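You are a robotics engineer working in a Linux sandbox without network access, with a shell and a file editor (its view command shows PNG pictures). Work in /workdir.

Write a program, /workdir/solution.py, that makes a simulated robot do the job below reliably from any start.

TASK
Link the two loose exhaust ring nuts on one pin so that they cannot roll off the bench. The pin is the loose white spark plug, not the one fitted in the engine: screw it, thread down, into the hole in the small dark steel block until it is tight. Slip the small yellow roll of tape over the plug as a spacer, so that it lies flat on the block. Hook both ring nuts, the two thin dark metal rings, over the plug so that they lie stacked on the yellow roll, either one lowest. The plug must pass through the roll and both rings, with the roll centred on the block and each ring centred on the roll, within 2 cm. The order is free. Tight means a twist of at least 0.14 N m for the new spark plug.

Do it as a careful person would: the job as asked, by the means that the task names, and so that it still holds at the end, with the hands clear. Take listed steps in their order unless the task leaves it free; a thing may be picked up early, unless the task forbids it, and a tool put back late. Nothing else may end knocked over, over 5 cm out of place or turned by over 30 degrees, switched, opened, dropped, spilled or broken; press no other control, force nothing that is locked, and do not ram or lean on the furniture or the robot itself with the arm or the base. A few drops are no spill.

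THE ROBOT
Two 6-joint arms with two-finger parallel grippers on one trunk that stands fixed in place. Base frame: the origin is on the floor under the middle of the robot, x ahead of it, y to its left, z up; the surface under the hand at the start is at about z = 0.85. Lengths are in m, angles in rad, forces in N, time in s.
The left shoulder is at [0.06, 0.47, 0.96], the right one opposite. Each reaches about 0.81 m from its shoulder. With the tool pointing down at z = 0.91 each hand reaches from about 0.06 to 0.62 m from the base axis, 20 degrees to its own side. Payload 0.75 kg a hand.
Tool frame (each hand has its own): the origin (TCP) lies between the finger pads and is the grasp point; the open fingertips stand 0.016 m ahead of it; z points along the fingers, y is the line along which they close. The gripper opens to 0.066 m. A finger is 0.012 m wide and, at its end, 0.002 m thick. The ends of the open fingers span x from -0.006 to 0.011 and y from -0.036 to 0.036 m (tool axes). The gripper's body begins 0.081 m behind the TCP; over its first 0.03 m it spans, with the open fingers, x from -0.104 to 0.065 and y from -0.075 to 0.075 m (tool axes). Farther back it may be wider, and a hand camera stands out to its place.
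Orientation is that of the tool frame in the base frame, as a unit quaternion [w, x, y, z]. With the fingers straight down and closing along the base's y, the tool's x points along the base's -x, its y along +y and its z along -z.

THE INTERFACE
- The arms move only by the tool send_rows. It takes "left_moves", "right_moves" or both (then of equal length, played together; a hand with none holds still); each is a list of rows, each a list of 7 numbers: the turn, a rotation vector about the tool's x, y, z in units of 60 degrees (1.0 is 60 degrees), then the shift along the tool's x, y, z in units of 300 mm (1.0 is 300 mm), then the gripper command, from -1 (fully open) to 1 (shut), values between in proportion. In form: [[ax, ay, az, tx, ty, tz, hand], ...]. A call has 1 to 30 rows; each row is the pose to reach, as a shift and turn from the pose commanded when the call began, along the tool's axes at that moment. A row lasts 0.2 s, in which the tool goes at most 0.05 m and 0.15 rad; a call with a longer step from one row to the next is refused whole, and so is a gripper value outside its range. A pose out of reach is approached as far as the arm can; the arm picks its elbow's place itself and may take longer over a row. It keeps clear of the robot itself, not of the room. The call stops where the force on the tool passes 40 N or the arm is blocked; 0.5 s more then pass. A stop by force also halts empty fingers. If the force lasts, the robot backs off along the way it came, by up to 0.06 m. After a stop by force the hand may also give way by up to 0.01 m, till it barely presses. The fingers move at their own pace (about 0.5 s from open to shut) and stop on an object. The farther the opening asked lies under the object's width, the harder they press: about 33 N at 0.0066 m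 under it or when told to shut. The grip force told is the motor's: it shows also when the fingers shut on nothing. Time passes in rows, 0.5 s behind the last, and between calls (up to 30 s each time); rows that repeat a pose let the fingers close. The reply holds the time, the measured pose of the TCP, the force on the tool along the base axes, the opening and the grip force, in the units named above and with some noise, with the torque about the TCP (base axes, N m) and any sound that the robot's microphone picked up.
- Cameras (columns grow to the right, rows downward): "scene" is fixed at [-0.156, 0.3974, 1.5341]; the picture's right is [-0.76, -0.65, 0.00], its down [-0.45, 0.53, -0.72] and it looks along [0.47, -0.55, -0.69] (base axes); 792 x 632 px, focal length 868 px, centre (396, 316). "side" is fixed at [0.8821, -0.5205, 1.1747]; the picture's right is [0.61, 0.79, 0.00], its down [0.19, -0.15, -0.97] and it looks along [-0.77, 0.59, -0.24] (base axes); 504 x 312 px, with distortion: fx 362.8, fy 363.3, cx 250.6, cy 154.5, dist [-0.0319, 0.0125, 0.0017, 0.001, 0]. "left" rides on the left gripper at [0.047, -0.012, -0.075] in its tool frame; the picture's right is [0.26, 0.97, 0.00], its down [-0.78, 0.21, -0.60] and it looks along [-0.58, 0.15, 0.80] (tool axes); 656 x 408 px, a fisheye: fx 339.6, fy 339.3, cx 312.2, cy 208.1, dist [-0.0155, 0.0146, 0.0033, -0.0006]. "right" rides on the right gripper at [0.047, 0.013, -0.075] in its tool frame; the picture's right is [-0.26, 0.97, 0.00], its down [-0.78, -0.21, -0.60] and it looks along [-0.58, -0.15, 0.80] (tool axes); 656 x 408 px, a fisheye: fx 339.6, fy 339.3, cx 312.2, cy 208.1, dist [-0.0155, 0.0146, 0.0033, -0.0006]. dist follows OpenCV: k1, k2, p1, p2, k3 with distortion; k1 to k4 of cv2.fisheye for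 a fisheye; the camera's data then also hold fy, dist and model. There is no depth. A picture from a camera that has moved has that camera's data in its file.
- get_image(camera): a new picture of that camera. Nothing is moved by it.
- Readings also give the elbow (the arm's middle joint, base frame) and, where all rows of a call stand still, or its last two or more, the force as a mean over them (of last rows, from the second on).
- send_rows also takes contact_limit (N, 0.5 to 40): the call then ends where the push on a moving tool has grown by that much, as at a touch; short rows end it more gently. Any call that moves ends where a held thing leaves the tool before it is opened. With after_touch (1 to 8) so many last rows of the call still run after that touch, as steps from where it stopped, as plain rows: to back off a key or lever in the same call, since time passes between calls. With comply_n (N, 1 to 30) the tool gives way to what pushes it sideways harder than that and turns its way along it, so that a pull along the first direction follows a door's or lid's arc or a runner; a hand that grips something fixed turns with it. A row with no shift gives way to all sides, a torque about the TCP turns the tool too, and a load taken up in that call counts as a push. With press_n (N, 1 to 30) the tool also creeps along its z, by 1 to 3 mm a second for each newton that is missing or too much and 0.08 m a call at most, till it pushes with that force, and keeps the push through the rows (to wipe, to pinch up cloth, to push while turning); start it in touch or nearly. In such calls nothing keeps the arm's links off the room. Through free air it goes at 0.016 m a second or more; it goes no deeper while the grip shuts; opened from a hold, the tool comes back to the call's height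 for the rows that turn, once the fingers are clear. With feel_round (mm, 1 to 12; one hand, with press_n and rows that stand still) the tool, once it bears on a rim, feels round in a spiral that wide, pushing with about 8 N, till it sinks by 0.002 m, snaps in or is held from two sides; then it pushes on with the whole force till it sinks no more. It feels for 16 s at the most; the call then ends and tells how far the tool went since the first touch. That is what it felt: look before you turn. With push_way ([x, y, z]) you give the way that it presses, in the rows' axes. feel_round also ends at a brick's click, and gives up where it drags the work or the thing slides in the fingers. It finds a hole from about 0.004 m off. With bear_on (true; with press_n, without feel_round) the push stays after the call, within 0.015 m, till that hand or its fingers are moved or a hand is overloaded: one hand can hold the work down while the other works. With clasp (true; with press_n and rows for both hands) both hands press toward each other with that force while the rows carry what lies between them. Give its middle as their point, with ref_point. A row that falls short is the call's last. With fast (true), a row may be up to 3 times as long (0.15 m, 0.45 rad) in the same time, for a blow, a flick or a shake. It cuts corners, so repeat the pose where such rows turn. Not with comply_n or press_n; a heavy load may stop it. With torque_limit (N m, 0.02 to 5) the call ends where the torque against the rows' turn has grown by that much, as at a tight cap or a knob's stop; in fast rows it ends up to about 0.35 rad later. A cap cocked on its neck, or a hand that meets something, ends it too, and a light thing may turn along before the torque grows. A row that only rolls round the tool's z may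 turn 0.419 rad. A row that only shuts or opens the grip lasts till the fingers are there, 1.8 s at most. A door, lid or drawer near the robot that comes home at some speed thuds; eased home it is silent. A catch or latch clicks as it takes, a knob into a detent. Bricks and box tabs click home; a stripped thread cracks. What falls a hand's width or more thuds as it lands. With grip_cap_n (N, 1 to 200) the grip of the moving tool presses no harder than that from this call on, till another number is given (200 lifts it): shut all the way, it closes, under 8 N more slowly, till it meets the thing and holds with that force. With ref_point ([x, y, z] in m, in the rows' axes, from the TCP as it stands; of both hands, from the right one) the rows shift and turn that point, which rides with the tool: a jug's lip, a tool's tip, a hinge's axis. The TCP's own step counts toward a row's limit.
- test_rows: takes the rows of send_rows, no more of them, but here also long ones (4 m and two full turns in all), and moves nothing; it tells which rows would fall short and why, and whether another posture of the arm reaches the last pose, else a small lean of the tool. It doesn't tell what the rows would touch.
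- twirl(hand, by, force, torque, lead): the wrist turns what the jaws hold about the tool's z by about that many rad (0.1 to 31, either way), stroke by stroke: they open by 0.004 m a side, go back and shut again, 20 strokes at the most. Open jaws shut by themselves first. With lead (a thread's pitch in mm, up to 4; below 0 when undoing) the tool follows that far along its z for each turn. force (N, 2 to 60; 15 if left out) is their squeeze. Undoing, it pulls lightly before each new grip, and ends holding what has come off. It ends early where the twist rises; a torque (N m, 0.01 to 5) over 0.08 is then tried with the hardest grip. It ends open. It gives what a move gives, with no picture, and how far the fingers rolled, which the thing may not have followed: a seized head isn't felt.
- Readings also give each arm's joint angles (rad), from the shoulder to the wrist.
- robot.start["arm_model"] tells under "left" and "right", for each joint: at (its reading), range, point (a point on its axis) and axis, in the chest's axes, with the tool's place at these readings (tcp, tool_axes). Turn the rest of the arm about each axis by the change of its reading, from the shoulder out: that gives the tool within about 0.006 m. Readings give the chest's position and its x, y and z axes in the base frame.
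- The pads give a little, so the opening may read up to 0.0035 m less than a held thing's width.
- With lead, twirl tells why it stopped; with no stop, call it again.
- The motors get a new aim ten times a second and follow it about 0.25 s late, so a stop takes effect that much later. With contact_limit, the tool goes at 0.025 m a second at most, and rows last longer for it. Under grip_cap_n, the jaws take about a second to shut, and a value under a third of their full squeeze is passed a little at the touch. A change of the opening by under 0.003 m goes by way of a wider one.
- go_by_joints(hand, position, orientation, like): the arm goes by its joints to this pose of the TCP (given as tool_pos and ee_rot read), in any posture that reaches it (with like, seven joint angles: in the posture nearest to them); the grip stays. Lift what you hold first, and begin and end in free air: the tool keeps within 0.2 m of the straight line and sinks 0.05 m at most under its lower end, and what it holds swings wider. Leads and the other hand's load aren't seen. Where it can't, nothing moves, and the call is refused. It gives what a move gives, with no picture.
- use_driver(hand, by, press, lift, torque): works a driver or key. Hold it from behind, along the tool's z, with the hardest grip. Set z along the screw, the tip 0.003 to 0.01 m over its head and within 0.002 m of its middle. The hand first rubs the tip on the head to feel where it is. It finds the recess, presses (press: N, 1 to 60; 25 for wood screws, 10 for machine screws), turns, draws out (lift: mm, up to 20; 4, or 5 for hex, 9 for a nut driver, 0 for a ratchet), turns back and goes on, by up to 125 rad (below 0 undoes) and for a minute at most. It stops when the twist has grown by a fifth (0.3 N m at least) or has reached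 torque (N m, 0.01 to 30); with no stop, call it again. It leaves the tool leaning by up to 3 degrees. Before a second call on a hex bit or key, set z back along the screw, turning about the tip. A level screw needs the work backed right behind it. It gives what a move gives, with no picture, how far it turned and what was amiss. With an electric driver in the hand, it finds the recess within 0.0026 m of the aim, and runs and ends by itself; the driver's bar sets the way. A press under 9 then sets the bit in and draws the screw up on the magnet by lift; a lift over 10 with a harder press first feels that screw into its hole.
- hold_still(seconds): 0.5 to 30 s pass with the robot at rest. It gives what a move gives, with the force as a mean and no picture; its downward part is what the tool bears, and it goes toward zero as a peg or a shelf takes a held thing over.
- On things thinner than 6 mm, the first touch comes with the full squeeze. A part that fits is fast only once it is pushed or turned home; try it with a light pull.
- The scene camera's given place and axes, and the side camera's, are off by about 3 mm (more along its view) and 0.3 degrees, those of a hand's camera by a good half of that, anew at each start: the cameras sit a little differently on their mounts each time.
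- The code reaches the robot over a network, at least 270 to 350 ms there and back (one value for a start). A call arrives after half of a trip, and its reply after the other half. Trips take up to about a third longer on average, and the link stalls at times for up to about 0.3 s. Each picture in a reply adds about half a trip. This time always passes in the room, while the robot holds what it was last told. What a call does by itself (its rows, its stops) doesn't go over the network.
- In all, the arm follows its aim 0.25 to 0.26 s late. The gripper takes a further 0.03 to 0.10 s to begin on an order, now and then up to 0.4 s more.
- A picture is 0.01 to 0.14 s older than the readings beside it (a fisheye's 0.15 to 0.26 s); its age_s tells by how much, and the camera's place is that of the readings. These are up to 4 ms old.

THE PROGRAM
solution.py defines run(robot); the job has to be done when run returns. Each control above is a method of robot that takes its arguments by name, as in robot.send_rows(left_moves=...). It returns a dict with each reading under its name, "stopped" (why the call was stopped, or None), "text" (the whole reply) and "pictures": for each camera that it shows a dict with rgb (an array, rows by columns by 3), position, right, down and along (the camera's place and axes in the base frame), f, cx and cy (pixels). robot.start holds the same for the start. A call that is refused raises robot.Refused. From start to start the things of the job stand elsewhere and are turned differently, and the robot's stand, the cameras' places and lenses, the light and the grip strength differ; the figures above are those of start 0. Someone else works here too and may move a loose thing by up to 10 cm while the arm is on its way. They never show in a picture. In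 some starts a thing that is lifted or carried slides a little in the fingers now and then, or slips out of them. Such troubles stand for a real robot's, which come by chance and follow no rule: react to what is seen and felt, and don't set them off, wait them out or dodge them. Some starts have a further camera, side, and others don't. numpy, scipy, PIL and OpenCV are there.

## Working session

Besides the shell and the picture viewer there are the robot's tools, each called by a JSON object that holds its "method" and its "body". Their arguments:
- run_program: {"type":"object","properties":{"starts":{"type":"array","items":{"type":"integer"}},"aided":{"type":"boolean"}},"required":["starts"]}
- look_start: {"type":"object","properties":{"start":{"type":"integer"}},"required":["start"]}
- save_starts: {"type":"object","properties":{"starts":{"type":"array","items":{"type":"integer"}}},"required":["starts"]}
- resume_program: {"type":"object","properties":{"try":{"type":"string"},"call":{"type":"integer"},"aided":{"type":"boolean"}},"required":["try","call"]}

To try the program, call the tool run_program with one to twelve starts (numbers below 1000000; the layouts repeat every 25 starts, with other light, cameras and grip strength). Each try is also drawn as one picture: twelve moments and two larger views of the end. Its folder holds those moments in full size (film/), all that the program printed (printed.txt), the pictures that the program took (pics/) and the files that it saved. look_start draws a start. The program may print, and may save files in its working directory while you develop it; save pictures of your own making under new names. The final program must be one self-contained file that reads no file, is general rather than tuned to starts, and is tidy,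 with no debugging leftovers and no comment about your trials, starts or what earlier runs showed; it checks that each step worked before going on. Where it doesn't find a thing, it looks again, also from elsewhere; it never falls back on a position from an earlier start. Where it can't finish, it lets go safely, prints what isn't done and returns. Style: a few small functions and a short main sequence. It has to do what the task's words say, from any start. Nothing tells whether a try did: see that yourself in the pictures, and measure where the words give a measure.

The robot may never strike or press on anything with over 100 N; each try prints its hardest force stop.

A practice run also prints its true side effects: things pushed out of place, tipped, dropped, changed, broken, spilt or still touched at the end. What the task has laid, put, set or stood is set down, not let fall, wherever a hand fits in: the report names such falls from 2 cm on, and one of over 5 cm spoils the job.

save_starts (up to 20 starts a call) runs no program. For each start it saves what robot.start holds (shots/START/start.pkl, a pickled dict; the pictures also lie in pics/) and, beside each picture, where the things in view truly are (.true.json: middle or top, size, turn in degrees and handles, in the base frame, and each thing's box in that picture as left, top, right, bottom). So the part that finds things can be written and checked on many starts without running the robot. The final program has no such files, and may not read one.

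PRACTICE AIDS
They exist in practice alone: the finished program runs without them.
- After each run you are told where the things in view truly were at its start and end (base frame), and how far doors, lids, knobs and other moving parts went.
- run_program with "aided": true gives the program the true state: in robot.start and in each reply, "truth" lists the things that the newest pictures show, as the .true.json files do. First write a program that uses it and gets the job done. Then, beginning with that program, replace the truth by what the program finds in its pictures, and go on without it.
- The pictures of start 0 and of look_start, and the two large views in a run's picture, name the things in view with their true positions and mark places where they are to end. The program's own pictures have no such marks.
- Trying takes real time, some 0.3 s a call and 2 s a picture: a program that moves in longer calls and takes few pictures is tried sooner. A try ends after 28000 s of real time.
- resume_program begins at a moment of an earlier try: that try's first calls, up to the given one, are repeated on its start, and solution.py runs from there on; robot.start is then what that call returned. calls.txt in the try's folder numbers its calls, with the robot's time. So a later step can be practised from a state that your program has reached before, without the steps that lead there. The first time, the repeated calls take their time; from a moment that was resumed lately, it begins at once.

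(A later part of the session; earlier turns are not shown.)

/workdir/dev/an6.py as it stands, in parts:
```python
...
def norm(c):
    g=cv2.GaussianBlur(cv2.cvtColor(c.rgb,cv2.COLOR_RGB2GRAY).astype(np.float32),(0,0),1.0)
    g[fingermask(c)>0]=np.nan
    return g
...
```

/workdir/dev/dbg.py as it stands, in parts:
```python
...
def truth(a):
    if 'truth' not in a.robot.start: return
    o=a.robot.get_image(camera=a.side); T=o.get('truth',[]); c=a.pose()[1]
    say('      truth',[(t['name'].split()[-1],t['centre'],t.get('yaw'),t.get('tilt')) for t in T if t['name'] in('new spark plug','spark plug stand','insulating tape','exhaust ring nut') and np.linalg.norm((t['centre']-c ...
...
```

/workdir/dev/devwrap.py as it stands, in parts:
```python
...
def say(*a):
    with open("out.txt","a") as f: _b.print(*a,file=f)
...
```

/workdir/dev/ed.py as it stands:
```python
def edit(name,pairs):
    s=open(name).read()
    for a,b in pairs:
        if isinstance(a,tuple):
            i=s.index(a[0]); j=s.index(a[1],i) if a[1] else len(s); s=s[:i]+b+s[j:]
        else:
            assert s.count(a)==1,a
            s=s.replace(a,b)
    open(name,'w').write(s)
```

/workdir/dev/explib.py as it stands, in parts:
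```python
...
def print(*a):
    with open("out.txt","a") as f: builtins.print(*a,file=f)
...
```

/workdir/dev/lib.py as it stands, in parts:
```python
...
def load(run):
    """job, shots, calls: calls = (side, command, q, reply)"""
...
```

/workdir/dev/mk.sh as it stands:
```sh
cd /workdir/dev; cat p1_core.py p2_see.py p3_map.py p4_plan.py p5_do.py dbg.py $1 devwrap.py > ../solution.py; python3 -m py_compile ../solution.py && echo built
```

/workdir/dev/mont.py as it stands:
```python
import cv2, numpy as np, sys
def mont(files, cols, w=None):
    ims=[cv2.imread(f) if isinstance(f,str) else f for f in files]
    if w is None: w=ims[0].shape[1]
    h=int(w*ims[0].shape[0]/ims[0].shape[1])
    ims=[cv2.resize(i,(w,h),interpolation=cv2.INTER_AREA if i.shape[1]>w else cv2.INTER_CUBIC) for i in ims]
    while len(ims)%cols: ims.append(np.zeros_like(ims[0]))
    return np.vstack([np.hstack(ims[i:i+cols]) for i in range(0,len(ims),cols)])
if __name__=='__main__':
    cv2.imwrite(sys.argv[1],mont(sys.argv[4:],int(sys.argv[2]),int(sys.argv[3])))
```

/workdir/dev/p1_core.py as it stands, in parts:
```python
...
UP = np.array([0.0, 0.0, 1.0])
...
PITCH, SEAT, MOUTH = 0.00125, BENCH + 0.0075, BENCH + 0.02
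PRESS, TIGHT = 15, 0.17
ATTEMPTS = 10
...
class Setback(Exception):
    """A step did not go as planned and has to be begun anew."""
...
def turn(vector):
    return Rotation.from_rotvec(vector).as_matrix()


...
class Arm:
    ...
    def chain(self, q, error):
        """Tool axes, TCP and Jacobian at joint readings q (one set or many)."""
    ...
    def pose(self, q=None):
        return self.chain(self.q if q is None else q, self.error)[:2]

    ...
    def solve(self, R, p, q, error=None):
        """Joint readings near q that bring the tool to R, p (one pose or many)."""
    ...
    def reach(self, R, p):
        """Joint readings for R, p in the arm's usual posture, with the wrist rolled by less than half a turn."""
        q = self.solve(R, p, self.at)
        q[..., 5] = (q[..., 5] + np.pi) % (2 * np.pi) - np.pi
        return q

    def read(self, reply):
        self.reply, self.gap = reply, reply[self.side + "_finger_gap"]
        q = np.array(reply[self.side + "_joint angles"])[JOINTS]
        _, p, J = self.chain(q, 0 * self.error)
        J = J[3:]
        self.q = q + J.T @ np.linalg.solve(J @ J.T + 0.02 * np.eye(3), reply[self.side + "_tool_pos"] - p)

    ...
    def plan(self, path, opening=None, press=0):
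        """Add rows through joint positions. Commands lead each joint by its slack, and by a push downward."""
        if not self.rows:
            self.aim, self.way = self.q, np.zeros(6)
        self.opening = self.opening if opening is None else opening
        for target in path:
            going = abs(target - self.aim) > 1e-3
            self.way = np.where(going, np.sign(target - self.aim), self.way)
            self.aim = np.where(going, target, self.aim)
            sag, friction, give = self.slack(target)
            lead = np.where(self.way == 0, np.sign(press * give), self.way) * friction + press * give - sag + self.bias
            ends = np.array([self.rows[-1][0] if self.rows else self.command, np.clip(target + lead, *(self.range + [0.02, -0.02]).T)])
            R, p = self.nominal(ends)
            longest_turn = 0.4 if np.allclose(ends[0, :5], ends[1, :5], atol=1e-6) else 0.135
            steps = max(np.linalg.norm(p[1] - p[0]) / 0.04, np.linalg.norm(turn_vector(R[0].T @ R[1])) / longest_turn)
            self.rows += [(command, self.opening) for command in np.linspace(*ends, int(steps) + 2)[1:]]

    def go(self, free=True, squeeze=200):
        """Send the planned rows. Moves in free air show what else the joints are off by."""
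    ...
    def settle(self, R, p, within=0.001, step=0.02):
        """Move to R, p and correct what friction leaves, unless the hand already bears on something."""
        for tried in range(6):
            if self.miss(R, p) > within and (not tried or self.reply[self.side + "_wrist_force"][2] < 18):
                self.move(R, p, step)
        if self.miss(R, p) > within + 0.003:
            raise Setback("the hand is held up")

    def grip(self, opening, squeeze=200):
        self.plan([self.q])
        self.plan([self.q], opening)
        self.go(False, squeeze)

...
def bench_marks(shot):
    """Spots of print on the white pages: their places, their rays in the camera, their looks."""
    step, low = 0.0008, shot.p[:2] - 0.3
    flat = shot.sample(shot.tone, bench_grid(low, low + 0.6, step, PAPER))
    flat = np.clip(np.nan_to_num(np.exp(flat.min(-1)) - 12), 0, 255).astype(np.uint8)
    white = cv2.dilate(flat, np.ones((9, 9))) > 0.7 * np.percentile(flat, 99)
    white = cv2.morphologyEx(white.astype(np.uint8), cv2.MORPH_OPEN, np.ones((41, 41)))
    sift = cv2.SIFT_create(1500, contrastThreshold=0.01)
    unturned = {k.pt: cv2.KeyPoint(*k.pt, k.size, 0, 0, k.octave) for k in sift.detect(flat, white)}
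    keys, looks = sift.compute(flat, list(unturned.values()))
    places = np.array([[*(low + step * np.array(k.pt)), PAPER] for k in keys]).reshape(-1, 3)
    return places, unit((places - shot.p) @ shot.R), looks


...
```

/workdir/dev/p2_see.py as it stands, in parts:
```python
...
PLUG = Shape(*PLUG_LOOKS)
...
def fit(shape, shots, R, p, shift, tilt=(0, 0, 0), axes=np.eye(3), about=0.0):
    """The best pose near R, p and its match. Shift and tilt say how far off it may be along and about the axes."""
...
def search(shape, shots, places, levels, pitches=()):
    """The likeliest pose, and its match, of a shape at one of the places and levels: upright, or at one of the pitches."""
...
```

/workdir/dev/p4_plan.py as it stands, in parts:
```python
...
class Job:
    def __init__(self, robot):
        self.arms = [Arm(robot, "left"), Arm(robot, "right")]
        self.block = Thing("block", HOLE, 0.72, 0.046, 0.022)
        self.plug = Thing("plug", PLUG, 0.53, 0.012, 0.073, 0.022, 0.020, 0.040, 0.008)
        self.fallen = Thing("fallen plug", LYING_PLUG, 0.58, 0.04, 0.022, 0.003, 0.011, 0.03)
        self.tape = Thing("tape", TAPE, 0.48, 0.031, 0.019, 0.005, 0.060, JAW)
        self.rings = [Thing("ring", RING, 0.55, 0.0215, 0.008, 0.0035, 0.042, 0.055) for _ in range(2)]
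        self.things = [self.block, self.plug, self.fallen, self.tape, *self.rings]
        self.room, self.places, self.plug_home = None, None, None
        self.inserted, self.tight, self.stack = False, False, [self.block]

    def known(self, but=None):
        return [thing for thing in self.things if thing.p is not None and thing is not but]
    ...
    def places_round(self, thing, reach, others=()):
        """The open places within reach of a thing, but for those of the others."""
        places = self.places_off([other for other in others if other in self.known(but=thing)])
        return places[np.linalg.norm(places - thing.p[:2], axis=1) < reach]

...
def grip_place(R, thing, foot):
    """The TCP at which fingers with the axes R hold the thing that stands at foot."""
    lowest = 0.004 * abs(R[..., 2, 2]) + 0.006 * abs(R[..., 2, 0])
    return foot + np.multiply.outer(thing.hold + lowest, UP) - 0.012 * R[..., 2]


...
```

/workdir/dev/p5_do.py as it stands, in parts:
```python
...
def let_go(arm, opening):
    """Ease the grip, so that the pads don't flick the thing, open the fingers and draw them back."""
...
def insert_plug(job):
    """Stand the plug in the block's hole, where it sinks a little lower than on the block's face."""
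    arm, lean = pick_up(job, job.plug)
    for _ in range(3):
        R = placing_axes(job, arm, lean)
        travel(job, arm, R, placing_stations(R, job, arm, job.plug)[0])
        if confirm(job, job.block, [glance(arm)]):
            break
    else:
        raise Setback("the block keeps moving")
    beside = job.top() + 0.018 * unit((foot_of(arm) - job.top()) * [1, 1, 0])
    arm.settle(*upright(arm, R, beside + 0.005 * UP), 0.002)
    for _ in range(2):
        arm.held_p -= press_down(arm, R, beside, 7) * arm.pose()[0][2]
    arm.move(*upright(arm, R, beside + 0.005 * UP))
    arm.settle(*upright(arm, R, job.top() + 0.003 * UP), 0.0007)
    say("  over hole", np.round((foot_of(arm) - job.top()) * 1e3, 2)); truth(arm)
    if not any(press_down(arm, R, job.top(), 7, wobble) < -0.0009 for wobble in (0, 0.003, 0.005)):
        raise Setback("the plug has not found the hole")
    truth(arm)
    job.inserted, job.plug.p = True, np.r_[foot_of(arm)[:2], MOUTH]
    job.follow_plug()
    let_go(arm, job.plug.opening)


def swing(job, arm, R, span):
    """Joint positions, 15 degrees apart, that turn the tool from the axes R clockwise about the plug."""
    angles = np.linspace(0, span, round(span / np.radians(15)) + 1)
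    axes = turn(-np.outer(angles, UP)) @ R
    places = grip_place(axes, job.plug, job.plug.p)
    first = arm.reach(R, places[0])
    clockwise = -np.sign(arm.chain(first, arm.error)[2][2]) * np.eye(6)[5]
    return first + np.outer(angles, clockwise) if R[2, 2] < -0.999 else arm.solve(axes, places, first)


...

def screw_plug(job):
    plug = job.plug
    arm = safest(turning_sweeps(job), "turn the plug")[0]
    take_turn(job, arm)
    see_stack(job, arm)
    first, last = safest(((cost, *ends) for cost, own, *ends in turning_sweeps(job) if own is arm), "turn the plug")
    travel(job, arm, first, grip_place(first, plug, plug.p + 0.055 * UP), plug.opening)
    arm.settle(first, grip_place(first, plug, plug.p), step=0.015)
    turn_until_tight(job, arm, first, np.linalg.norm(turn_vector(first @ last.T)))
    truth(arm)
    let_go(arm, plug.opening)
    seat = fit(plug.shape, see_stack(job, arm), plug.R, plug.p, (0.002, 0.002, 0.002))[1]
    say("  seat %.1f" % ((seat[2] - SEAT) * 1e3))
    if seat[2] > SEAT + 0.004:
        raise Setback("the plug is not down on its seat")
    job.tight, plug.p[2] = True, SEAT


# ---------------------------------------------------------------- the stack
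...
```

```bash
cd /workdir/dev; cat > an88.py <<'EOF'
exec(open('lib.py').read())
job,shots,calls=load('023_start66')
S=[s for s in shots if 662<s.t<690][:2]; print([(s.t,s.p) for s in S])
p=np.array([0.3737,-0.1209,SEAT]); 
print(fit(PLUG,S,np.eye(3),p,(0.003,0.003,0))[1:])
d=np.linalg.norm(job.places-p[:2],axis=1); print(np.sort(d)[:5])
job.plug.p=np.array([0.378,-0.112,SEAT])
print(search(PLUG,S,job.places_round(job.plug,0.12),[SEAT])[1:])
cv2.imwrite('m1.png',mont([s.rgb[...,::-1] for s in S],2))
EOF
python3 an88.py; grep pivot ../runs/023_start66/out.txt | sed -n '58,62p'
```

```text
[(668.2, array([ 0.287 , -0.0181,  1.0512])), (672.3, array([ 0.347 , -0.1421,  1.0498]))]
(array([ 0.3737, -0.1209,  0.8575]), np.float64(0.0))
[0.0004 0.0026 0.0028 0.0032 0.0034]
(array([ 0.2922, -0.0927,  0.8575]), np.float64(0.33579137176275253))
   pivot [-2.  -3.6] [ 0.3805 -0.1082] [([0.377, -0.113, 0.861], 162.0)]
   pivot [-0.9 -2.4] [ 0.3794 -0.11  ] [([0.378, -0.114, 0.861], 161.0)]
   pivot [-2.6 -1.5] [ 0.379  -0.1112] [([0.376, -0.117, 0.861], 159.0)]
   pivot [-3.4 -4. ] [ 0.3777 -0.112 ] [([0.374, -0.12, 0.861], 157.0)]
   pivot [-1.4  1.5] [ 0.3747 -0.121 ] [([0.369, -0.119, 0.861], 32.0)]
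```

View /workdir/dev/m1.png

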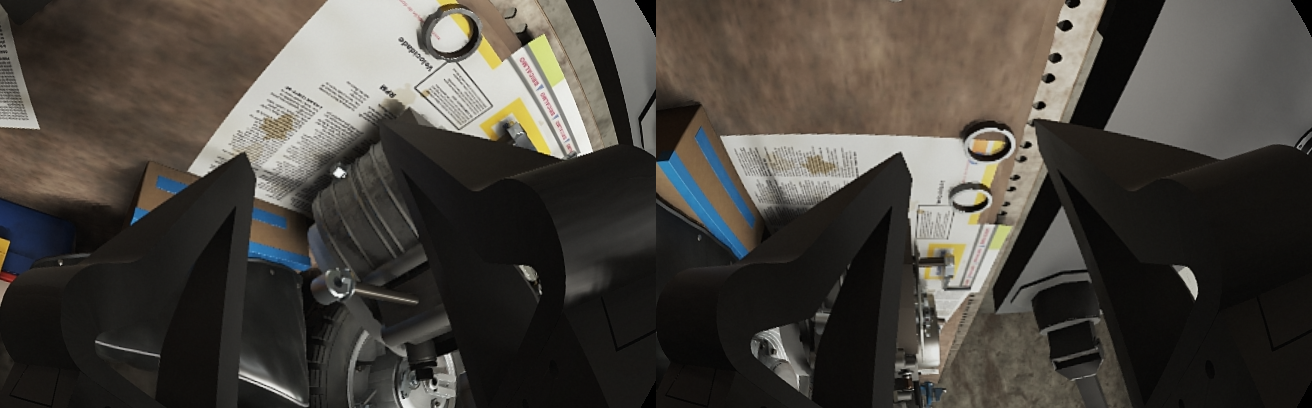

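```bash
cd /workdir/dev; for f in p1_core p2_see p3_map p4_plan p5_do; do cp $f.py $f.v23; done; python3 - <<'EOF'
from ed import edit
edit('p1_core.py',[
('''    """Spots of print on the white pages: their places, their rays in the camera, their looks."""''',
 '''    """Spots on the white pages and on the wood to their left and right: their places, their rays in the camera, their looks."""'''),
('''> 0.7 * np.percentile(flat, 99)''','''> 0.6 * np.percentile(flat, 99)'''),
('''cv2.MORPH_OPEN, np.ones((41, 41)))
''','''cv2.MORPH_OPEN, np.ones((31, 31)))
    beside = cv2.dilate(cv2.erode(white, np.ones((1, 81))), np.ones((301, 1)))
'''),
('sift.detect(flat, white)','sift.detect(flat, white | beside)'),
('''        if not self.rows:
            self.aim, self.way''','''        if not (self.rows or press):
            self.aim, self.way'''),
('PRESS, TIGHT = 15, 0.17','PRESS, TIGHT = 15, 0.16'),
])
edit('p4_plan.py',[
('''        self.inserted, self.tight, self.stack = False, False, [self.block]
''','''        self.inserted, self.tight, self.stack = False, False, [self.block]
        self.free_twists = [0.1]
'''),
])
edit('p5_do.py',[
(('def swing(job','def screw_plug'),'''def swing(job, arm, R, span, drift=0 * UP):
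    """Joint positions, 15 degrees apart, that turn the tool from the axes R clockwise about the plug, making up for a drift."""
    angles = np.linspace(0, span, round(span / np.radians(15)) + 1)
    axes = turn(-np.outer(angles, UP)) @ R
    places = grip_place(axes, job.plug, job.plug.p) - np.outer(angles / span, drift)
    first = arm.reach(R, places[0])
    clockwise = -np.sign(arm.chain(first, arm.error)[2][2]) * np.eye(6)[5]
    return first + np.outer(angles, clockwise) if R[2, 2] < -0.999 else arm.solve(axes, places, first)


def fingertips(arm):
    R, p = arm.pose()
    return p + 0.012 * R[:, 2]


def stroke(job, arm, path, stepwise):
    """Turn the gripped plug along the path, pressing so that the block stays; tells the twist at each stop."""
    path = path + arm.q - path[0]
    arm.plan(path[:1])
    arm.plan(path[:1], press=PRESS)
    for steps in np.array_split(path[1:], len(path) - 1 if stepwise else 1):
        if abs(arm.gap - job.plug.width) > 0.003:
            raise Setback("the fingers have missed the plug's flats")
        arm.plan(steps, press=PRESS)
        arm.go(free=False)
        axis = arm.pose()[0][:, 2]
        say("   stroke t", arm.reply["t"], "z %.1f" % ((job.plug.p[2] - SEAT) * 1e3), "%.2f" % (arm.reply[arm.side + "_wrist_torque"] @ axis / axis[2]), arm.gap, np.round((arm.pose()[1] - arm.pose(steps[-1])[1]) * 1e3, 1), arm.reply[arm.side + "_wrist_force"])
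        yield arm.reply[arm.side + "_wrist_torque"] @ axis / axis[2]


def turn_until_tight(job, arm, R, span):
    """Stroke after stroke, the last ones in steps, till the twist has twice been TIGHT above that of the free-running plug."""
    plug, drift, high = job.plug, 0 * UP, 0
    for _ in range(round(14 * 2 * np.pi / span)):
        arm.settle(R, grip_place(R, plug, plug.p), 0.002)
        arm.grip(0)
        gripped = fingertips(arm)
        for twist in stroke(job, arm, swing(job, arm, R, span, drift), high > 0 or plug.p[2] < SEAT + 1.2 * PITCH):
            if twist > np.median(job.free_twists) + TIGHT:
                high += 1
            else:
                high = max(0, high - 0.25)
                job.free_twists.append(twist)
            if high > 1:
                return
        say("   pivot", np.round((fingertips(arm) - gripped) * 1e3, 1), np.round(drift * 1e3, 1), np.round((gripped - plug.p)[:2] * 1e3, 1), [(t['centre'], t['yaw']) for t in arm.reply.get('truth', []) if t['name'] == 'spark plug stand'])
        drift = (drift + 0.5 * (fingertips(arm) - gripped) * [1, 1, 0]).clip(-0.006, 0.006)
        plug.p[2] = max(SEAT, plug.p[2] - PITCH * span / (2 * np.pi))
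        path = swing(job, arm, R, span)
        arm.plan([arm.q])
        arm.plan([arm.q], 0.034)
        arm.plan([*path[-2::-1], path[0]])
        arm.go()
    raise Setback("the plug does not get tight")


'''),
('''    truth(arm)
    let_go(arm, plug.opening)
    seat =''','''    truth(arm)
    job.tight = True
    let_go(arm, plug.opening)
    seat ='''),
('''    if seat[2] > SEAT + 0.004:
        raise Setback("the plug is not down on its seat")
    job.tight, plug.p[2] = True, SEAT
''','''    if seat[2] > SEAT + 0.004:
        job.tight = False
        raise Setback("the plug is not down on its seat")
    plug.p[2] = SEAT
'''),
])
EOF
sed -n '/^def swing/,/^# ----.*the stack/p' p5_do.py | grep -n "^def "; sh mk.sh; grep -n "stroke t" ../runs/023_start66/out.txt | head -1; awk '$0 ~ /16[0-9]\./' ../runs/023_start66/calls.txt | head -8; ls cache | wc -l
```

```text
1:def swing(job, arm, R, span, drift=0 * UP):
11:def fingertips(arm):
16:def stroke(job, arm, path, stepwise):
31:def turn_until_tight(job, arm, R, span):
57:def screw_plug(job):
built
24:   stroke t 167.3 z 12.5 0.16 0.0189 [-0.  -0.2 -0.3] [13.2, 14.2, 9.9]
82 161.7 s send_rows
83 163.1 s send_rows
84 164.3 s send_rows
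85 165.8 s send_rows
86 167.3 s send_rows
87 168.6 s send_rows
13
```

{"method": "run_program", "body": {"starts": [66,58,68,72,73,51,71], "aided": true}}

```text
start 66: the program ran to its end; ended at 893 s after 410 calls; force stops 0; side effects: none; picture: runs/024_start66/film.png
truly, at the start (base frame, m): spark plug stand middle [0.421, -0.026, 0.861], turned -129.0 degrees; insulating tape middle [0.426, -0.214, 0.86], turned -66.0 degrees; exhaust ring nut middle [0.289, 0.05, 0.854], turned 11.0 degrees; exhaust ring nut middle [0.295, 0.127, 0.855], turned -99.0 degrees; new spark plug middle [0.34, -0.15, 0.887], turned -90.0 degrees; air box cover middle [0.397, 0.288, 1.079], turned -91.0 degrees; black air filter middle [0.396, 0.287, 1.068], turned -91.0 degrees; oil filler cap middle [0.456, 0.228, 1.029], turned -90.0 degrees; drive sprocket middle [0.339, 0.257, 0.929], turned to 0.0 degrees (shut 0.0, open 360.0); yellow-edged page middle [0.407, 0.189, 0.85], its own corners [[0.29, 0.341, 0.85], [0.274, 0.051, 0.85], [0.523, 0.037, 0.85], [0.54, 0.327, 0.85]], 100% lying open; gear lever middle [0.316, 0.275, 0.865], turned to -0.0 degrees (shut 0.0, open 24.0); sale page middle [0.424, -0.265, 0.85], its own corners [[0.276, -0.118, 0.85], [0.272, -0.407, 0.854], [0.571, -0.413, 0.85], [0.576, -0.123, 0.85]], 100% lying open; moped engine middle [0.425, 0.32, 0.953], turned -90.0 degrees; flywheel middle [0.341, 0.369, 0.924], turned to 0.4 degrees (shut 0.0, open 360.0); advert page middle [0.387, 0.29, 0.85], its own corners [[0.246, 0.408, 0.85], [0.239, 0.183, 0.853], [0.528, 0.173, 0.85], [0.536, 0.397, 0.85]], 100% lying open; black saddle middle [0.61, 0.055, 0.986], turned -91.0 degrees
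truly, at the end (base frame, m): spark plug stand middle [0.427, -0.047, 0.861], turned 117.0 degrees; insulating tape middle [0.429, -0.047, 0.881], turned -51.0 degrees; exhaust ring nut middle [0.429, -0.046, 0.895], turned -17.0 degrees; exhaust ring nut middle [0.429, -0.047, 0.904], turned -147.0 degrees; air box cover middle [0.397, 0.288, 1.079], turned -91.0 degrees; black air filter middle [0.396, 0.287, 1.068], turned -91.0 degrees; flywheel middle [0.341, 0.369, 0.924], turned to 0.4 degrees (shut 0.0, open 360.0); drive sprocket middle [0.339, 0.257, 0.929], turned to 0.0 degrees (shut 0.0, open 360.0); gear lever middle [0.316, 0.275, 0.865], turned to -0.0 degrees (shut 0.0, open 24.0); oil filler cap middle [0.456, 0.228, 1.029], turned -90.0 degrees; moped engine middle [0.425, 0.32, 0.953], turned -90.0 degrees; sale page middle [0.424, -0.265, 0.85], its own corners [[0.277, -0.118, 0.85], [0.272, -0.407, 0.854], [0.571, -0.413, 0.85], [0.577, -0.123, 0.85]], 100% lying open; advert page middle [0.387, 0.29, 0.85], its own corners [[0.246, 0.408, 0.85], [0.239, 0.183, 0.853], [0.528, 0.173, 0.85], [0.536, 0.397, 0.85]], 100% lying open; rusty footrest bar middle [0.382, 0.527, 0.859], turned -90.0 degrees; yellow-edged page middle [0.407, 0.189, 0.85], its own corners [[0.29, 0.341, 0.85], [0.274, 0.051, 0.85], [0.523, 0.037, 0.85], [0.54, 0.327, 0.85]], 100% lying open
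truly, parts that move: drive sprocket turns from 0 (shut) to 360 (open) degrees: 0 at the start, 0 to 0 on the way, 0 at the end; gear lever turns from 0 (shut) to 24 (open) degrees: -0 at the start, -0 to -0 on the way, -0 at the end; flywheel turns from 0 (shut) to 360 (open) degrees: 0.4 at the start, 0.4 to 0.4 on the way, 0.4 at the end; yellow latch turns from 0 (shut) to 80 (open) degrees: -0 at the start, -0 to -0 on the way, -0 at the end; left red clip turns from 0 (shut) to 80 (open) degrees: -0 at the start, -0 to -0 on the way, -0 at the end; right red clip turns from 0 (shut) to 80 (open) degrees: -0 at the start, -0 to -0 on the way, -0 at the end; tool box lid turns from 0 (shut) to 100 (open) degrees: -0 at the start, -0 to -0 on the way, -0 at the end; clear organiser cover turns from 0 (shut) to 85 (open) degrees: -0 at the start, -0 to -0 on the way, -0 at the end
Setback: the fingers have missed the plug's flats
Done.

start 58: the program ran to its end; ended at 572 s after 235 calls; force stops 0; side effects: none; picture: runs/024_start58/film.png
truly, at the start (base frame, m): spark plug stand middle [0.408, -0.035, 0.861], turned -78.0 degrees; insulating tape middle [0.519, -0.093, 0.86], turned 72.0 degrees; exhaust ring nut middle [0.349, 0.063, 0.855], turned -106.0 degrees; exhaust ring nut middle [0.366, 0.14, 0.855], turned 142.0 degrees; new spark plug middle [0.39, -0.15, 0.887], turned -90.0 degrees; air box cover middle [0.447, 0.288, 1.079], turned -91.0 degrees; black air filter middle [0.446, 0.287, 1.068], turned -91.0 degrees; drive sprocket middle [0.389, 0.257, 0.929], turned to 0.0 degrees (shut 0.0, open 360.0); oil filler cap middle [0.506, 0.228, 1.029], turned -90.0 degrees; sale page middle [0.474, -0.265, 0.85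], its own corners [[0.326, -0.118, 0.85], [0.322, -0.407, 0.854], [0.621, -0.413, 0.85], [0.626, -0.123, 0.85]], 100% lying open; gear lever middle [0.366, 0.275, 0.865], turned to -0.0 degrees (shut 0.0, open 24.0); yellow-edged page middle [0.457, 0.189, 0.85], its own corners [[0.34, 0.341, 0.85], [0.324, 0.051, 0.85], [0.573, 0.037, 0.85], [0.59, 0.327, 0.85]], 100% lying open; flywheel middle [0.391, 0.369, 0.924], turned to 0.4 degrees (shut 0.0, open 360.0); moped engine middle [0.475, 0.32, 0.953], turned -90.0 degrees; advert page middle [0.437, 0.29, 0.85], its own corners [[0.296, 0.408, 0.85], [0.289, 0.183, 0.853], [0.578, 0.173, 0.85], [0.586, 0.397, 0.85]], 100% lying open; black saddle middle [0.661, 0.055, 0.986], turned -91.0 degrees
truly, at the end (base frame, m): spark plug stand middle [0.404, -0.037, 0.861], turned -134.0 degrees; insulating tape middle [0.406, -0.036, 0.881], turned 43.0 degrees; exhaust ring nut middle [0.406, -0.035, 0.895], turned -76.0 degrees; exhaust ring nut middle [0.403, -0.037, 0.904], turned 178.0 degrees; air box cover middle [0.447, 0.288, 1.079], turned -91.0 degrees; black air filter middle [0.446, 0.287, 1.068], turned -91.0 degrees; flywheel middle [0.391, 0.369, 0.924], turned to 0.4 degrees (shut 0.0, open 360.0); drive sprocket middle [0.389, 0.257, 0.929], turned to 0.0 degrees (shut 0.0, open 360.0); gear lever middle [0.366, 0.275, 0.865], turned to -0.0 degrees (shut 0.0, open 24.0); moped engine middle [0.475, 0.32, 0.953], turned -90.0 degrees; oil filler cap middle [0.506, 0.228, 1.029], turned -90.0 degrees; sale page middle [0.474, -0.265, 0.85], its own corners [[0.326, -0.118, 0.85], [0.322, -0.408, 0.854], [0.622, -0.413, 0.85], [0.626, -0.123, 0.85]], 100% lying open; advert page middle [0.437,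 0.29, 0.85], its own corners [[0.296, 0.408, 0.85], [0.289, 0.183, 0.853], [0.578, 0.173, 0.85], [0.586, 0.397, 0.85]], 100% lying open; rusty footrest bar middle [0.432, 0.527, 0.859], turned -90.0 degrees
truly, parts that move: drive sprocket turns from 0 (shut) to 360 (open) degrees: 0 at the start, 0 to 0 on the way, 0 at the end; gear lever turns from 0 (shut) to 24 (open) degrees: -0 at the start, -0 to -0 on the way, -0 at the end; flywheel turns from 0 (shut) to 360 (open) degrees: 0.4 at the start, 0.4 to 0.4 on the way, 0.4 at the end; left red clip turns from 0 (shut) to 80 (open) degrees: -0 at the start, -0 to -0 on the way, -0 at the end; yellow latch turns from 0 (shut) to 80 (open) degrees: -0 at the start, -0 to -0 on the way, -0 at the end; right red clip turns from 0 (shut) to 80 (open) degrees: -0 at the start, -0 to -0 on the way, -0 at the end; tool box lid turns from 0 (shut) to 100 (open) degrees: -0 at the start, -0 to -0 on the way, -0 at the end; clear organiser cover turns from 0 (shut) to 85 (open) degrees: -0 at the start, -0 to -0 on the way, -0 at the end
Done.

start 68: the program ran to its end; ended at 1046 s after 432 calls; force stops 0; side effects: none; picture: runs/024_start68/film.png
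truly, at the start (base frame, m): spark plug stand middle [0.372, -0.023, 0.861], turned 169.0 degrees; insulating tape middle [0.475, -0.262, 0.86], turned 16.0 degrees; exhaust ring nut middle [0.288, 0.064, 0.855], turned 4.0 degrees; exhaust ring nut middle [0.299, 0.131, 0.855], turned -69.0 degrees; new spark plug middle [0.34, -0.15, 0.887], turned -90.0 degrees; oil filler cap middle [0.456, 0.228, 1.029], turned -90.0 degrees; drive sprocket middle [0.339, 0.257, 0.929], turned to 0.0 degrees (shut 0.0, open 360.0); black air filter middle [0.396, 0.287, 1.068], turned -91.0 degrees; air box cover middle [0.397, 0.288, 1.079], turned -91.0 degrees; sale page middle [0.424, -0.265, 0.85], its own corners [[0.276, -0.118, 0.85], [0.272, -0.407, 0.854], [0.571, -0.413, 0.85], [0.576, -0.123, 0.85]], 100% lying open; yellow-edged page middle [0.407, 0.189, 0.85], its own corners [[0.29, 0.341, 0.85], [0.274, 0.052, 0.85], [0.523, 0.037, 0.85], [0.54, 0.327, 0.85]], 100% lying open; gear lever middle [0.316, 0.275, 0.865], turned to -0.0 degrees (shut 0.0, open 24.0); moped engine middle [0.425, 0.32, 0.953], turned -90.0 degrees; advert page middle [0.387, 0.29, 0.85], its own corners [[0.246, 0.408, 0.85], [0.239, 0.183, 0.853], [0.528, 0.173, 0.85], [0.536, 0.397, 0.85]], 100% lying open; flywheel middle [0.341, 0.369, 0.924], turned to 0.4 degrees (shut 0.0, open 360.0); black saddle middle [0.61, 0.055, 0.986], turned -91.0 degrees
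truly, at the end (base frame, m): spark plug stand middle [0.368, -0.025, 0.861], turned 129.0 degrees; insulating tape middle [0.37, -0.025, 0.881], turned 5.0 degrees; exhaust ring nut middle [0.371, -0.025, 0.895], turned 11.0 degrees; exhaust ring nut middle [0.37, -0.025, 0.904], turned -78.0 degrees; air box cover middle [0.397, 0.288, 1.079], turned -91.0 degrees; black air filter middle [0.396, 0.287, 1.068], turned -91.0 degrees; flywheel middle [0.341, 0.369, 0.924], turned to 0.4 degrees (shut 0.0, open 360.0); drive sprocket middle [0.339, 0.257, 0.929], turned to 0.0 degrees (shut 0.0, open 360.0); gear lever middle [0.316, 0.275, 0.865], turned to -0.0 degrees (shut 0.0, open 24.0); oil filler cap middle [0.456, 0.228, 1.029], turned -90.0 degrees; moped engine middle [0.425, 0.32, 0.953], turned -90.0 degrees; old spark plug middle [0.423, 0.536, 0.969], turned -84.0 degrees; sale page middle [0.425, -0.267, 0.85], its own corners [[0.277, -0.12, 0.85], [0.274, -0.41, 0.854], [0.574, -0.414, 0.85], [0.577, -0.124, 0.85]], 100% lying open; advert page middle [0.387, 0.29, 0.85], its own corners [[0.246, 0.408, 0.85], [0.239, 0.183, 0.853], [0.528, 0.173, 0.85], [0.536, 0.397, 0.85]], 100% lying open; rusty footrest bar middle [0.382, 0.527, 0.859], turned -90.0 degrees; brake arm middle [0.562, 0.344, 1.033], turned to -0.0 degrees (shut 0.0, open 25.0)
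truly, parts that move: drive sprocket turns from 0 (shut) to 360 (open) degrees: 0 at the start, 0 to 0 on the way, 0 at the end; gear lever turns from 0 (shut) to 24 (open) degrees: -0 at the start, -0 to -0 on the way, -0 at the end; flywheel turns from 0 (shut) to 360 (open) degrees: 0.4 at the start, 0.4 to 0.4 on the way, 0.4 at the end; brake arm turns from 0 (shut) to 25 (open) degrees: -0 at the start, -0 to -0 on the way, -0 at the end; yellow latch turns from 0 (shut) to 80 (open) degrees: -0 at the start, -0 to -0 on the way, -0 at the end; left red clip turns from 0 (shut) to 80 (open) degrees: -0 at the start, -0 to -0 on the way, -0 at the end; right red clip turns from 0 (shut) to 80 (open) degrees: -0 at the start, -0 to -0 on the way, -0 at the end; tool box lid turns from 0 (shut) to 100 (open) degrees: -0 at the start, -0 to -0 on the way, -0 at the end
Setback: the plug has slipped out of the fingers
Setback: stopped in row 1 (right hand): the held thing left the tool; the commanded pose is now the measured one
Setback: the plug has slipped out of the fingers
Done.

start 72: the program ran to its end; ended at 659 s after 282 calls; force stops 0; side effects: none; picture: runs/024_start72/film.png
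truly, at the start (base frame, m): spark plug stand middle [0.364, -0.051, 0.861], turned -58.0 degrees; insulating tape middle [0.478, -0.073, 0.859], turned 132.0 degrees; exhaust ring nut middle [0.282, 0.053, 0.854], turned -66.0 degrees; exhaust ring nut middle [0.292, 0.138, 0.855], turned -153.0 degrees; new spark plug middle [0.34, -0.15, 0.887], turned -90.0 degrees; air box cover middle [0.397, 0.288, 1.079], turned -91.0 degrees; black air filter middle [0.396, 0.287, 1.068], turned -91.0 degrees; drive sprocket middle [0.339, 0.257, 0.929], turned to 0.0 degrees (shut 0.0, open 360.0); oil filler cap middle [0.456, 0.228, 1.029], turned -90.0 degrees; gear lever middle [0.316, 0.275, 0.865], turned to -0.0 degrees (shut 0.0, open 24.0); yellow-edged page middle [0.407, 0.189, 0.85], its own corners [[0.29, 0.341, 0.85], [0.274, 0.051, 0.85], [0.523, 0.037, 0.85], [0.54, 0.327, 0.85]], 100% lying open; moped engine middle [0.425, 0.32, 0.953], turned -90.0 degrees; sale page middle [0.424, -0.265, 0.85], its own corners [[0.276, -0.118, 0.85], [0.272, -0.407, 0.854], [0.571, -0.413, 0.85], [0.576, -0.123, 0.85]], 100% lying open; flywheel middle [0.341, 0.369, 0.924], turned to 0.4 degrees (shut 0.0, open 360.0); advert page middle [0.387, 0.29, 0.85], its own corners [[0.246, 0.408, 0.85], [0.239, 0.183, 0.853], [0.528, 0.173, 0.85], [0.536, 0.397, 0.85]], 100% lying open; black saddle middle [0.609, 0.055, 0.986], turned -91.0 degrees
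truly, at the end (base frame, m): spark plug stand middle [0.363, -0.054, 0.861], turned -71.0 degrees; insulating tape middle [0.365, -0.052, 0.881], turned 103.0 degrees; exhaust ring nut middle [0.363, -0.054, 0.895], turned -80.0 degrees; exhaust ring nut middle [0.364, -0.053, 0.904], turned -152.0 degrees; air box cover middle [0.397, 0.288, 1.079], turned -91.0 degrees; black air filter middle [0.396, 0.287, 1.068], turned -91.0 degrees; flywheel middle [0.341, 0.369, 0.924], turned to 0.4 degrees (shut 0.0, open 360.0); drive sprocket middle [0.339, 0.257, 0.929], turned to 0.0 degrees (shut 0.0, open 360.0); gear lever middle [0.316, 0.275, 0.865], turned to -0.0 degrees (shut 0.0, open 24.0); oil filler cap middle [0.456, 0.228, 1.029], turned -90.0 degrees; moped engine middle [0.425, 0.32, 0.953], turned -90.0 degrees; sale page middle [0.424, -0.265, 0.85], its own corners [[0.276, -0.118, 0.85], [0.272, -0.408, 0.854], [0.572, -0.413, 0.85], [0.576, -0.123, 0.85]], 100% lying open; advert page middle [0.387, 0.29, 0.85], its own corners [[0.246, 0.408, 0.85], [0.239, 0.183, 0.853], [0.528, 0.173, 0.85], [0.536, 0.397, 0.85]], 100% lying open; rusty footrest bar middle [0.382, 0.527, 0.859], turned -90.0 degrees; brake arm middle [0.562, 0.343, 1.033], turned to -0.0 degrees (shut 0.0, open 25.0); yellow-edged page middle [0.407, 0.189, 0.85], its own corners [[0.29, 0.341, 0.85], [0.274, 0.051, 0.85], [0.523, 0.037, 0.85], [0.54, 0.327, 0.85]], 100% lying open
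truly, parts that move: drive sprocket turns from 0 (shut) to 360 (open) degrees: 0 at the start, 0 to 0 on the way, 0 at the end; gear lever turns from 0 (shut) to 24 (open) degrees: -0 at the start, -0 to -0 on the way, -0 at the end; flywheel turns from 0 (shut) to 360 (open) degrees: 0.4 at the start, 0.4 to 0.4 on the way, 0.4 at the end; brake arm turns from 0 (shut) to 25 (open) degrees: -0 at the start, -0 to -0 on the way, -0 at the end; right red clip turns from 0 (shut) to 80 (open) degrees: -0 at the start, -0 to -0 on the way, -0 at the end; left red clip turns from 0 (shut) to 80 (open) degrees: -0 at the start, -0 to -0 on the way, -0 at the end; yellow latch turns from 0 (shut) to 80 (open) degrees: -0 at the start, -0 to -0 on the way, -0 at the end; tool box lid turns from 0 (shut) to 100 (open) degrees: -0 at the start, -0 to -0 on the way, -0 at the end
Done.

start 73: the program ran to its end; ended at 621 s after 298 calls; force stops 0; side effects: none; picture: runs/024_start73/film.png
truly, at the start (base frame, m): spark plug stand middle [0.431, -0.064, 0.861], turned 77.0 degrees; insulating tape middle [0.512, -0.275, 0.86], turned -30.0 degrees; exhaust ring nut middle [0.428, 0.097, 0.855], turned 167.0 degrees; exhaust ring nut middle [0.416, 0.14, 0.855], turned 142.0 degrees; new spark plug middle [0.44, -0.15, 0.887], turned -90.0 degrees; drive sprocket middle [0.439, 0.257, 0.929], turned to 0.0 degrees (shut 0.0, open 360.0); black air filter middle [0.496, 0.287, 1.068], turned -91.0 degrees; air box cover middle [0.497, 0.288, 1.079], turned -91.0 degrees; oil filler cap middle [0.556, 0.228, 1.029], turned -90.0 degrees; gear lever middle [0.416, 0.275, 0.865], turned to -0.0 degrees (shut 0.0, open 24.0); yellow-edged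 page middle [0.507, 0.189, 0.85], its own corners [[0.39, 0.341, 0.85], [0.374, 0.051, 0.85], [0.623, 0.037, 0.85], [0.64, 0.327, 0.85]], 100% lying open; sale page middle [0.524, -0.265, 0.85], its own corners [[0.376, -0.118, 0.85], [0.372, -0.407, 0.854], [0.671, -0.413, 0.85], [0.676, -0.123, 0.85]], 100% lying open; flywheel middle [0.441, 0.369, 0.924], turned to 0.4 degrees (shut 0.0, open 360.0); advert page middle [0.487, 0.29, 0.85], its own corners [[0.346, 0.408, 0.85], [0.339, 0.183, 0.853], [0.628, 0.173, 0.85], [0.636, 0.397, 0.85]], 100% lying open; moped engine middle [0.525, 0.32, 0.953], turned -90.0 degrees; black saddle middle [0.707, 0.054, 0.986], turned -90.0 degrees
truly, at the end (base frame, m): spark plug stand middle [0.429, -0.065, 0.861], turned 68.0 degrees; insulating tape middle [0.431, -0.065, 0.881], turned -27.0 degrees; exhaust ring nut middle [0.432, -0.066, 0.895], turned 137.0 degrees; exhaust ring nut middle [0.431, -0.065, 0.904], turned 132.0 degrees; air box cover middle [0.497, 0.288, 1.079], turned -91.0 degrees; black air filter middle [0.496, 0.287, 1.068], turned -91.0 degrees; flywheel middle [0.441, 0.369, 0.924], turned to 0.4 degrees (shut 0.0, open 360.0); drive sprocket middle [0.439, 0.257, 0.929], turned to 0.0 degrees (shut 0.0, open 360.0); gear lever middle [0.416, 0.275, 0.865], turned to -0.0 degrees (shut 0.0, open 24.0); moped engine middle [0.525, 0.32, 0.953], turned -90.0 degrees; sale page middle [0.524, -0.265, 0.85], its own corners [[0.376, -0.118, 0.85], [0.372, -0.407, 0.854], [0.671, -0.413, 0.85], [0.676, -0.123, 0.85]], 100% lying open; oil filler cap middle [0.556, 0.228, 1.029], turned -90.0 degrees
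truly, parts that move: drive sprocket turns from 0 (shut) to 360 (open) degrees: 0 at the start, 0 to 0 on the way, 0 at the end; gear lever turns from 0 (shut) to 24 (open) degrees: -0 at the start, -0 to -0 on the way, -0 at the end; flywheel turns from 0 (shut) to 360 (open) degrees: 0.4 at the start, 0.4 to 0.4 on the way, 0.4 at the end; brake arm turns from 0 (shut) to 25 (open) degrees: -0 at the start, -0 to -0 on the way, -0 at the end; left red clip turns from 0 (shut) to 80 (open) degrees: -0 at the start, -0 to -0 on the way, -0 at the end; yellow latch turns from 0 (shut) to 80 (open) degrees: -0 at the start, -0 to -0 on the way, -0 at the end; right red clip turns from 0 (shut) to 80 (open) degrees: -0 at the start, -0 to -0 on the way, -0 at the end; tool box lid turns from 0 (shut) to 100 (open) degrees: -0 at the start, -0 to -0 on the way, -0 at the end
Done.

start 51: the program ran to its end; ended at 559 s after 244 calls; force stops 0; side effects: none; picture: runs/024_start51/film.png
truly, at the start (base frame, m): spark plug stand middle [0.302, 0.045, 0.861], turned 17.0 degrees; insulating tape middle [0.453, -0.11, 0.86], turned 93.0 degrees; exhaust ring nut middle [0.328, 0.197, 0.855], turned 167.0 degrees; exhaust ring nut middle [0.316, 0.24, 0.855], turned 142.0 degrees; new spark plug middle [0.34, -0.05, 0.887], turned -90.0 degrees; air box cover middle [0.397, 0.388, 1.079], turned -91.0 degrees; black air filter middle [0.396, 0.387, 1.068], turned -91.0 degrees; oil filler cap middle [0.456, 0.328, 1.029], turned -90.0 degrees; drive sprocket middle [0.339, 0.357, 0.929], turned to 0.0 degrees (shut 0.0, open 360.0); sale page middle [0.424, -0.165, 0.85], its own corners [[0.276, -0.018, 0.85], [0.272, -0.307, 0.854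], [0.571, -0.313, 0.85], [0.576, -0.023, 0.85]], 100% lying open; yellow-edged page middle [0.407, 0.289, 0.85], its own corners [[0.29, 0.441, 0.85], [0.274, 0.152, 0.85], [0.523, 0.137, 0.85], [0.54, 0.427, 0.85]], 100% lying open; gear lever middle [0.316, 0.375, 0.865], turned to -0.0 degrees (shut 0.0, open 24.0); moped engine middle [0.425, 0.42, 0.953], turned -90.0 degrees; flywheel middle [0.341, 0.469, 0.924], turned to 0.4 degrees (shut 0.0, open 360.0); advert page middle [0.387, 0.39, 0.85], its own corners [[0.246, 0.508, 0.85], [0.239, 0.283, 0.853], [0.528, 0.273, 0.85], [0.536, 0.497, 0.85]], 100% lying open; black saddle middle [0.607, 0.155, 0.986], turned -90.0 degrees
truly, at the end (base frame, m): spark plug stand middle [0.301, 0.043, 0.861], turned 16.0 degrees; insulating tape middle [0.303, 0.043, 0.881], turned 115.0 degrees; exhaust ring nut middle [0.305, 0.038, 0.895], turned 42.0 degrees; exhaust ring nut middle [0.3, 0.043, 0.904], turned 55.0 degrees; air box cover middle [0.397, 0.388, 1.079], turned -91.0 degrees; black air filter middle [0.396, 0.387, 1.068], turned -91.0 degrees; drive sprocket middle [0.339, 0.357, 0.929], turned to 0.0 degrees (shut 0.0, open 360.0); flywheel middle [0.341, 0.469, 0.924], turned to 0.4 degrees (shut 0.0, open 360.0); oil filler cap middle [0.456, 0.328, 1.029], turned -90.0 degrees; gear lever middle [0.316, 0.375, 0.865], turned to -0.0 degrees (shut 0.0, open 24.0); moped engine middle [0.425, 0.42, 0.953], turned -90.0 degrees; advert page middle [0.387, 0.39, 0.85], its own corners [[0.246, 0.508, 0.85], [0.239, 0.283, 0.853], [0.528, 0.273, 0.85], [0.536, 0.497, 0.85]], 100% lying open; yellow-edged page middle [0.407, 0.289, 0.85], its own corners [[0.29, 0.441, 0.85], [0.274, 0.152, 0.85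], [0.523, 0.137, 0.85], [0.54, 0.427, 0.85]], 100% lying open; sale page middle [0.424, -0.165, 0.85], its own corners [[0.276, -0.018, 0.85], [0.272, -0.307, 0.854], [0.572, -0.313, 0.85], [0.576, -0.023, 0.85]], 100% lying open; new spark plug middle [0.301, 0.043, 0.894], turned -72.0 degrees
truly, parts that move: drive sprocket turns from 0 (shut) to 360 (open) degrees: 0 at the start, 0 to 0 on the way, 0 at the end; gear lever turns from 0 (shut) to 24 (open) degrees: -0 at the start, -0 to -0 on the way, -0 at the end; flywheel turns from 0 (shut) to 360 (open) degrees: 0.4 at the start, 0.4 to 0.4 on the way, 0.4 at the end; yellow latch turns from 0 (shut) to 80 (open) degrees: -0 at the start, -0 to -0 on the way, -0 at the end; left red clip turns from 0 (shut) to 80 (open) degrees: -0 at the start, -0 to -0 on the way, -0 at the end; right red clip turns from 0 (shut) to 80 (open) degrees: -0 at the start, -0 to -0 on the way, -0 at the end; brake arm turns from 0 (shut) to 25 (open) degrees: -0 at the start, -0 to -0 on the way, -0 at the end; tool box lid turns from 0 (shut) to 100 (open) degrees: -0 at the start, -0 to -0 on the way, -0 at the end
Done.

start 71: the program ran to its end; ended at 918 s after 427 calls; force stops 0; side effects: none; picture: runs/024_start71/film.png
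truly, at the start (base frame, m): spark plug stand middle [0.423, 0.024, 0.861], turned -110.0 degrees; insulating tape middle [0.659, -0.111, 0.86], turned -110.0 degrees; exhaust ring nut middle [0.402, 0.121, 0.855], turned -9.0 degrees; exhaust ring nut middle [0.416, 0.19, 0.855], turned 142.0 degrees; new spark plug middle [0.44, -0.1, 0.887], turned -90.0 degrees; drive sprocket middle [0.439, 0.307, 0.929], turned to 0.0 degrees (shut 0.0, open 360.0); air box cover middle [0.497, 0.338, 1.079], turned -91.0 degrees; black air filter middle [0.496, 0.337, 1.068], turned -91.0 degrees; oil filler cap middle [0.556, 0.278, 1.029], turned -90.0 degrees; gear lever middle [0.416, 0.325, 0.865], turned to -0.0 degrees (shut 0.0, open 24.0); sale page middle [0.524, -0.215, 0.85], its own corners [[0.376, -0.068, 0.85], [0.372, -0.357, 0.854], [0.671, -0.363, 0.85], [0.676, -0.073, 0.85]], 100% lying open; yellow-edged page middle [0.507, 0.239, 0.85], its own corners [[0.39, 0.391, 0.85], [0.374, 0.101, 0.85], [0.623, 0.087, 0.85], [0.64, 0.377, 0.85]], 100% lying open; flywheel middle [0.441, 0.419, 0.924], turned to 0.4 degrees (shut 0.0, open 360.0); moped engine middle [0.525, 0.37, 0.953], turned -90.0 degrees; advert page middle [0.487, 0.34, 0.85], its own corners [[0.346, 0.458, 0.85], [0.339, 0.233, 0.853], [0.628, 0.223, 0.85], [0.636, 0.447, 0.85]], 100% lying open
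truly, at the end (base frame, m): spark plug stand middle [0.402, 0.032, 0.861], turned -142.0 degrees; insulating tape middle [0.402, 0.032, 0.881], turned -17.0 degrees; exhaust ring nut middle [0.404, 0.03, 0.895], turned -36.0 degrees; exhaust ring nut middle [0.401, 0.034, 0.904], turned 69.0 degrees; air box cover middle [0.497, 0.338, 1.079], turned -91.0 degrees; black air filter middle [0.496, 0.337, 1.068], turned -91.0 degrees; drive sprocket middle [0.439, 0.307, 0.929], turned to 0.0 degrees (shut 0.0, open 360.0); gear lever middle [0.416, 0.325, 0.865], turned to -0.0 degrees (shut 0.0, open 24.0); oil filler cap middle [0.556, 0.278, 1.029], turned -90.0 degrees; moped engine middle [0.525, 0.37, 0.953], turned -90.0 degrees
truly, parts that move: drive sprocket turns from 0 (shut) to 360 (open) degrees: 0 at the start, 0 to 0 on the way, 0 at the end; gear lever turns from 0 (shut) to 24 (open) degrees: -0 at the start, -0 to -0 on the way, -0 at the end; flywheel turns from 0 (shut) to 360 (open) degrees: 0.4 at the start, 0.4 to 0.4 on the way, 0.4 at the end; yellow latch turns from 0 (shut) to 80 (open) degrees: -0 at the start, -0 to -0 on the way, -0 at the end; left red clip turns from 0 (shut) to 80 (open) degrees: -0 at the start, -0 to -0 on the way, -0 at the end; right red clip turns from 0 (shut) to 80 (open) degrees: -0 at the start, -0 to -0 on the way, -0 at the end; tool box lid turns from 0 (shut) to 100 (open) degrees: -0 at the start, -0 to -0 on the way, -0 at the end; clear organiser cover turns from 0 (shut) to 85 (open) degrees: -0 at the start, -0 to -0 on the way, -0 at the end
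Setback: the block is not where it was
Setback: the fingers have missed the plug's flats
Done.
```

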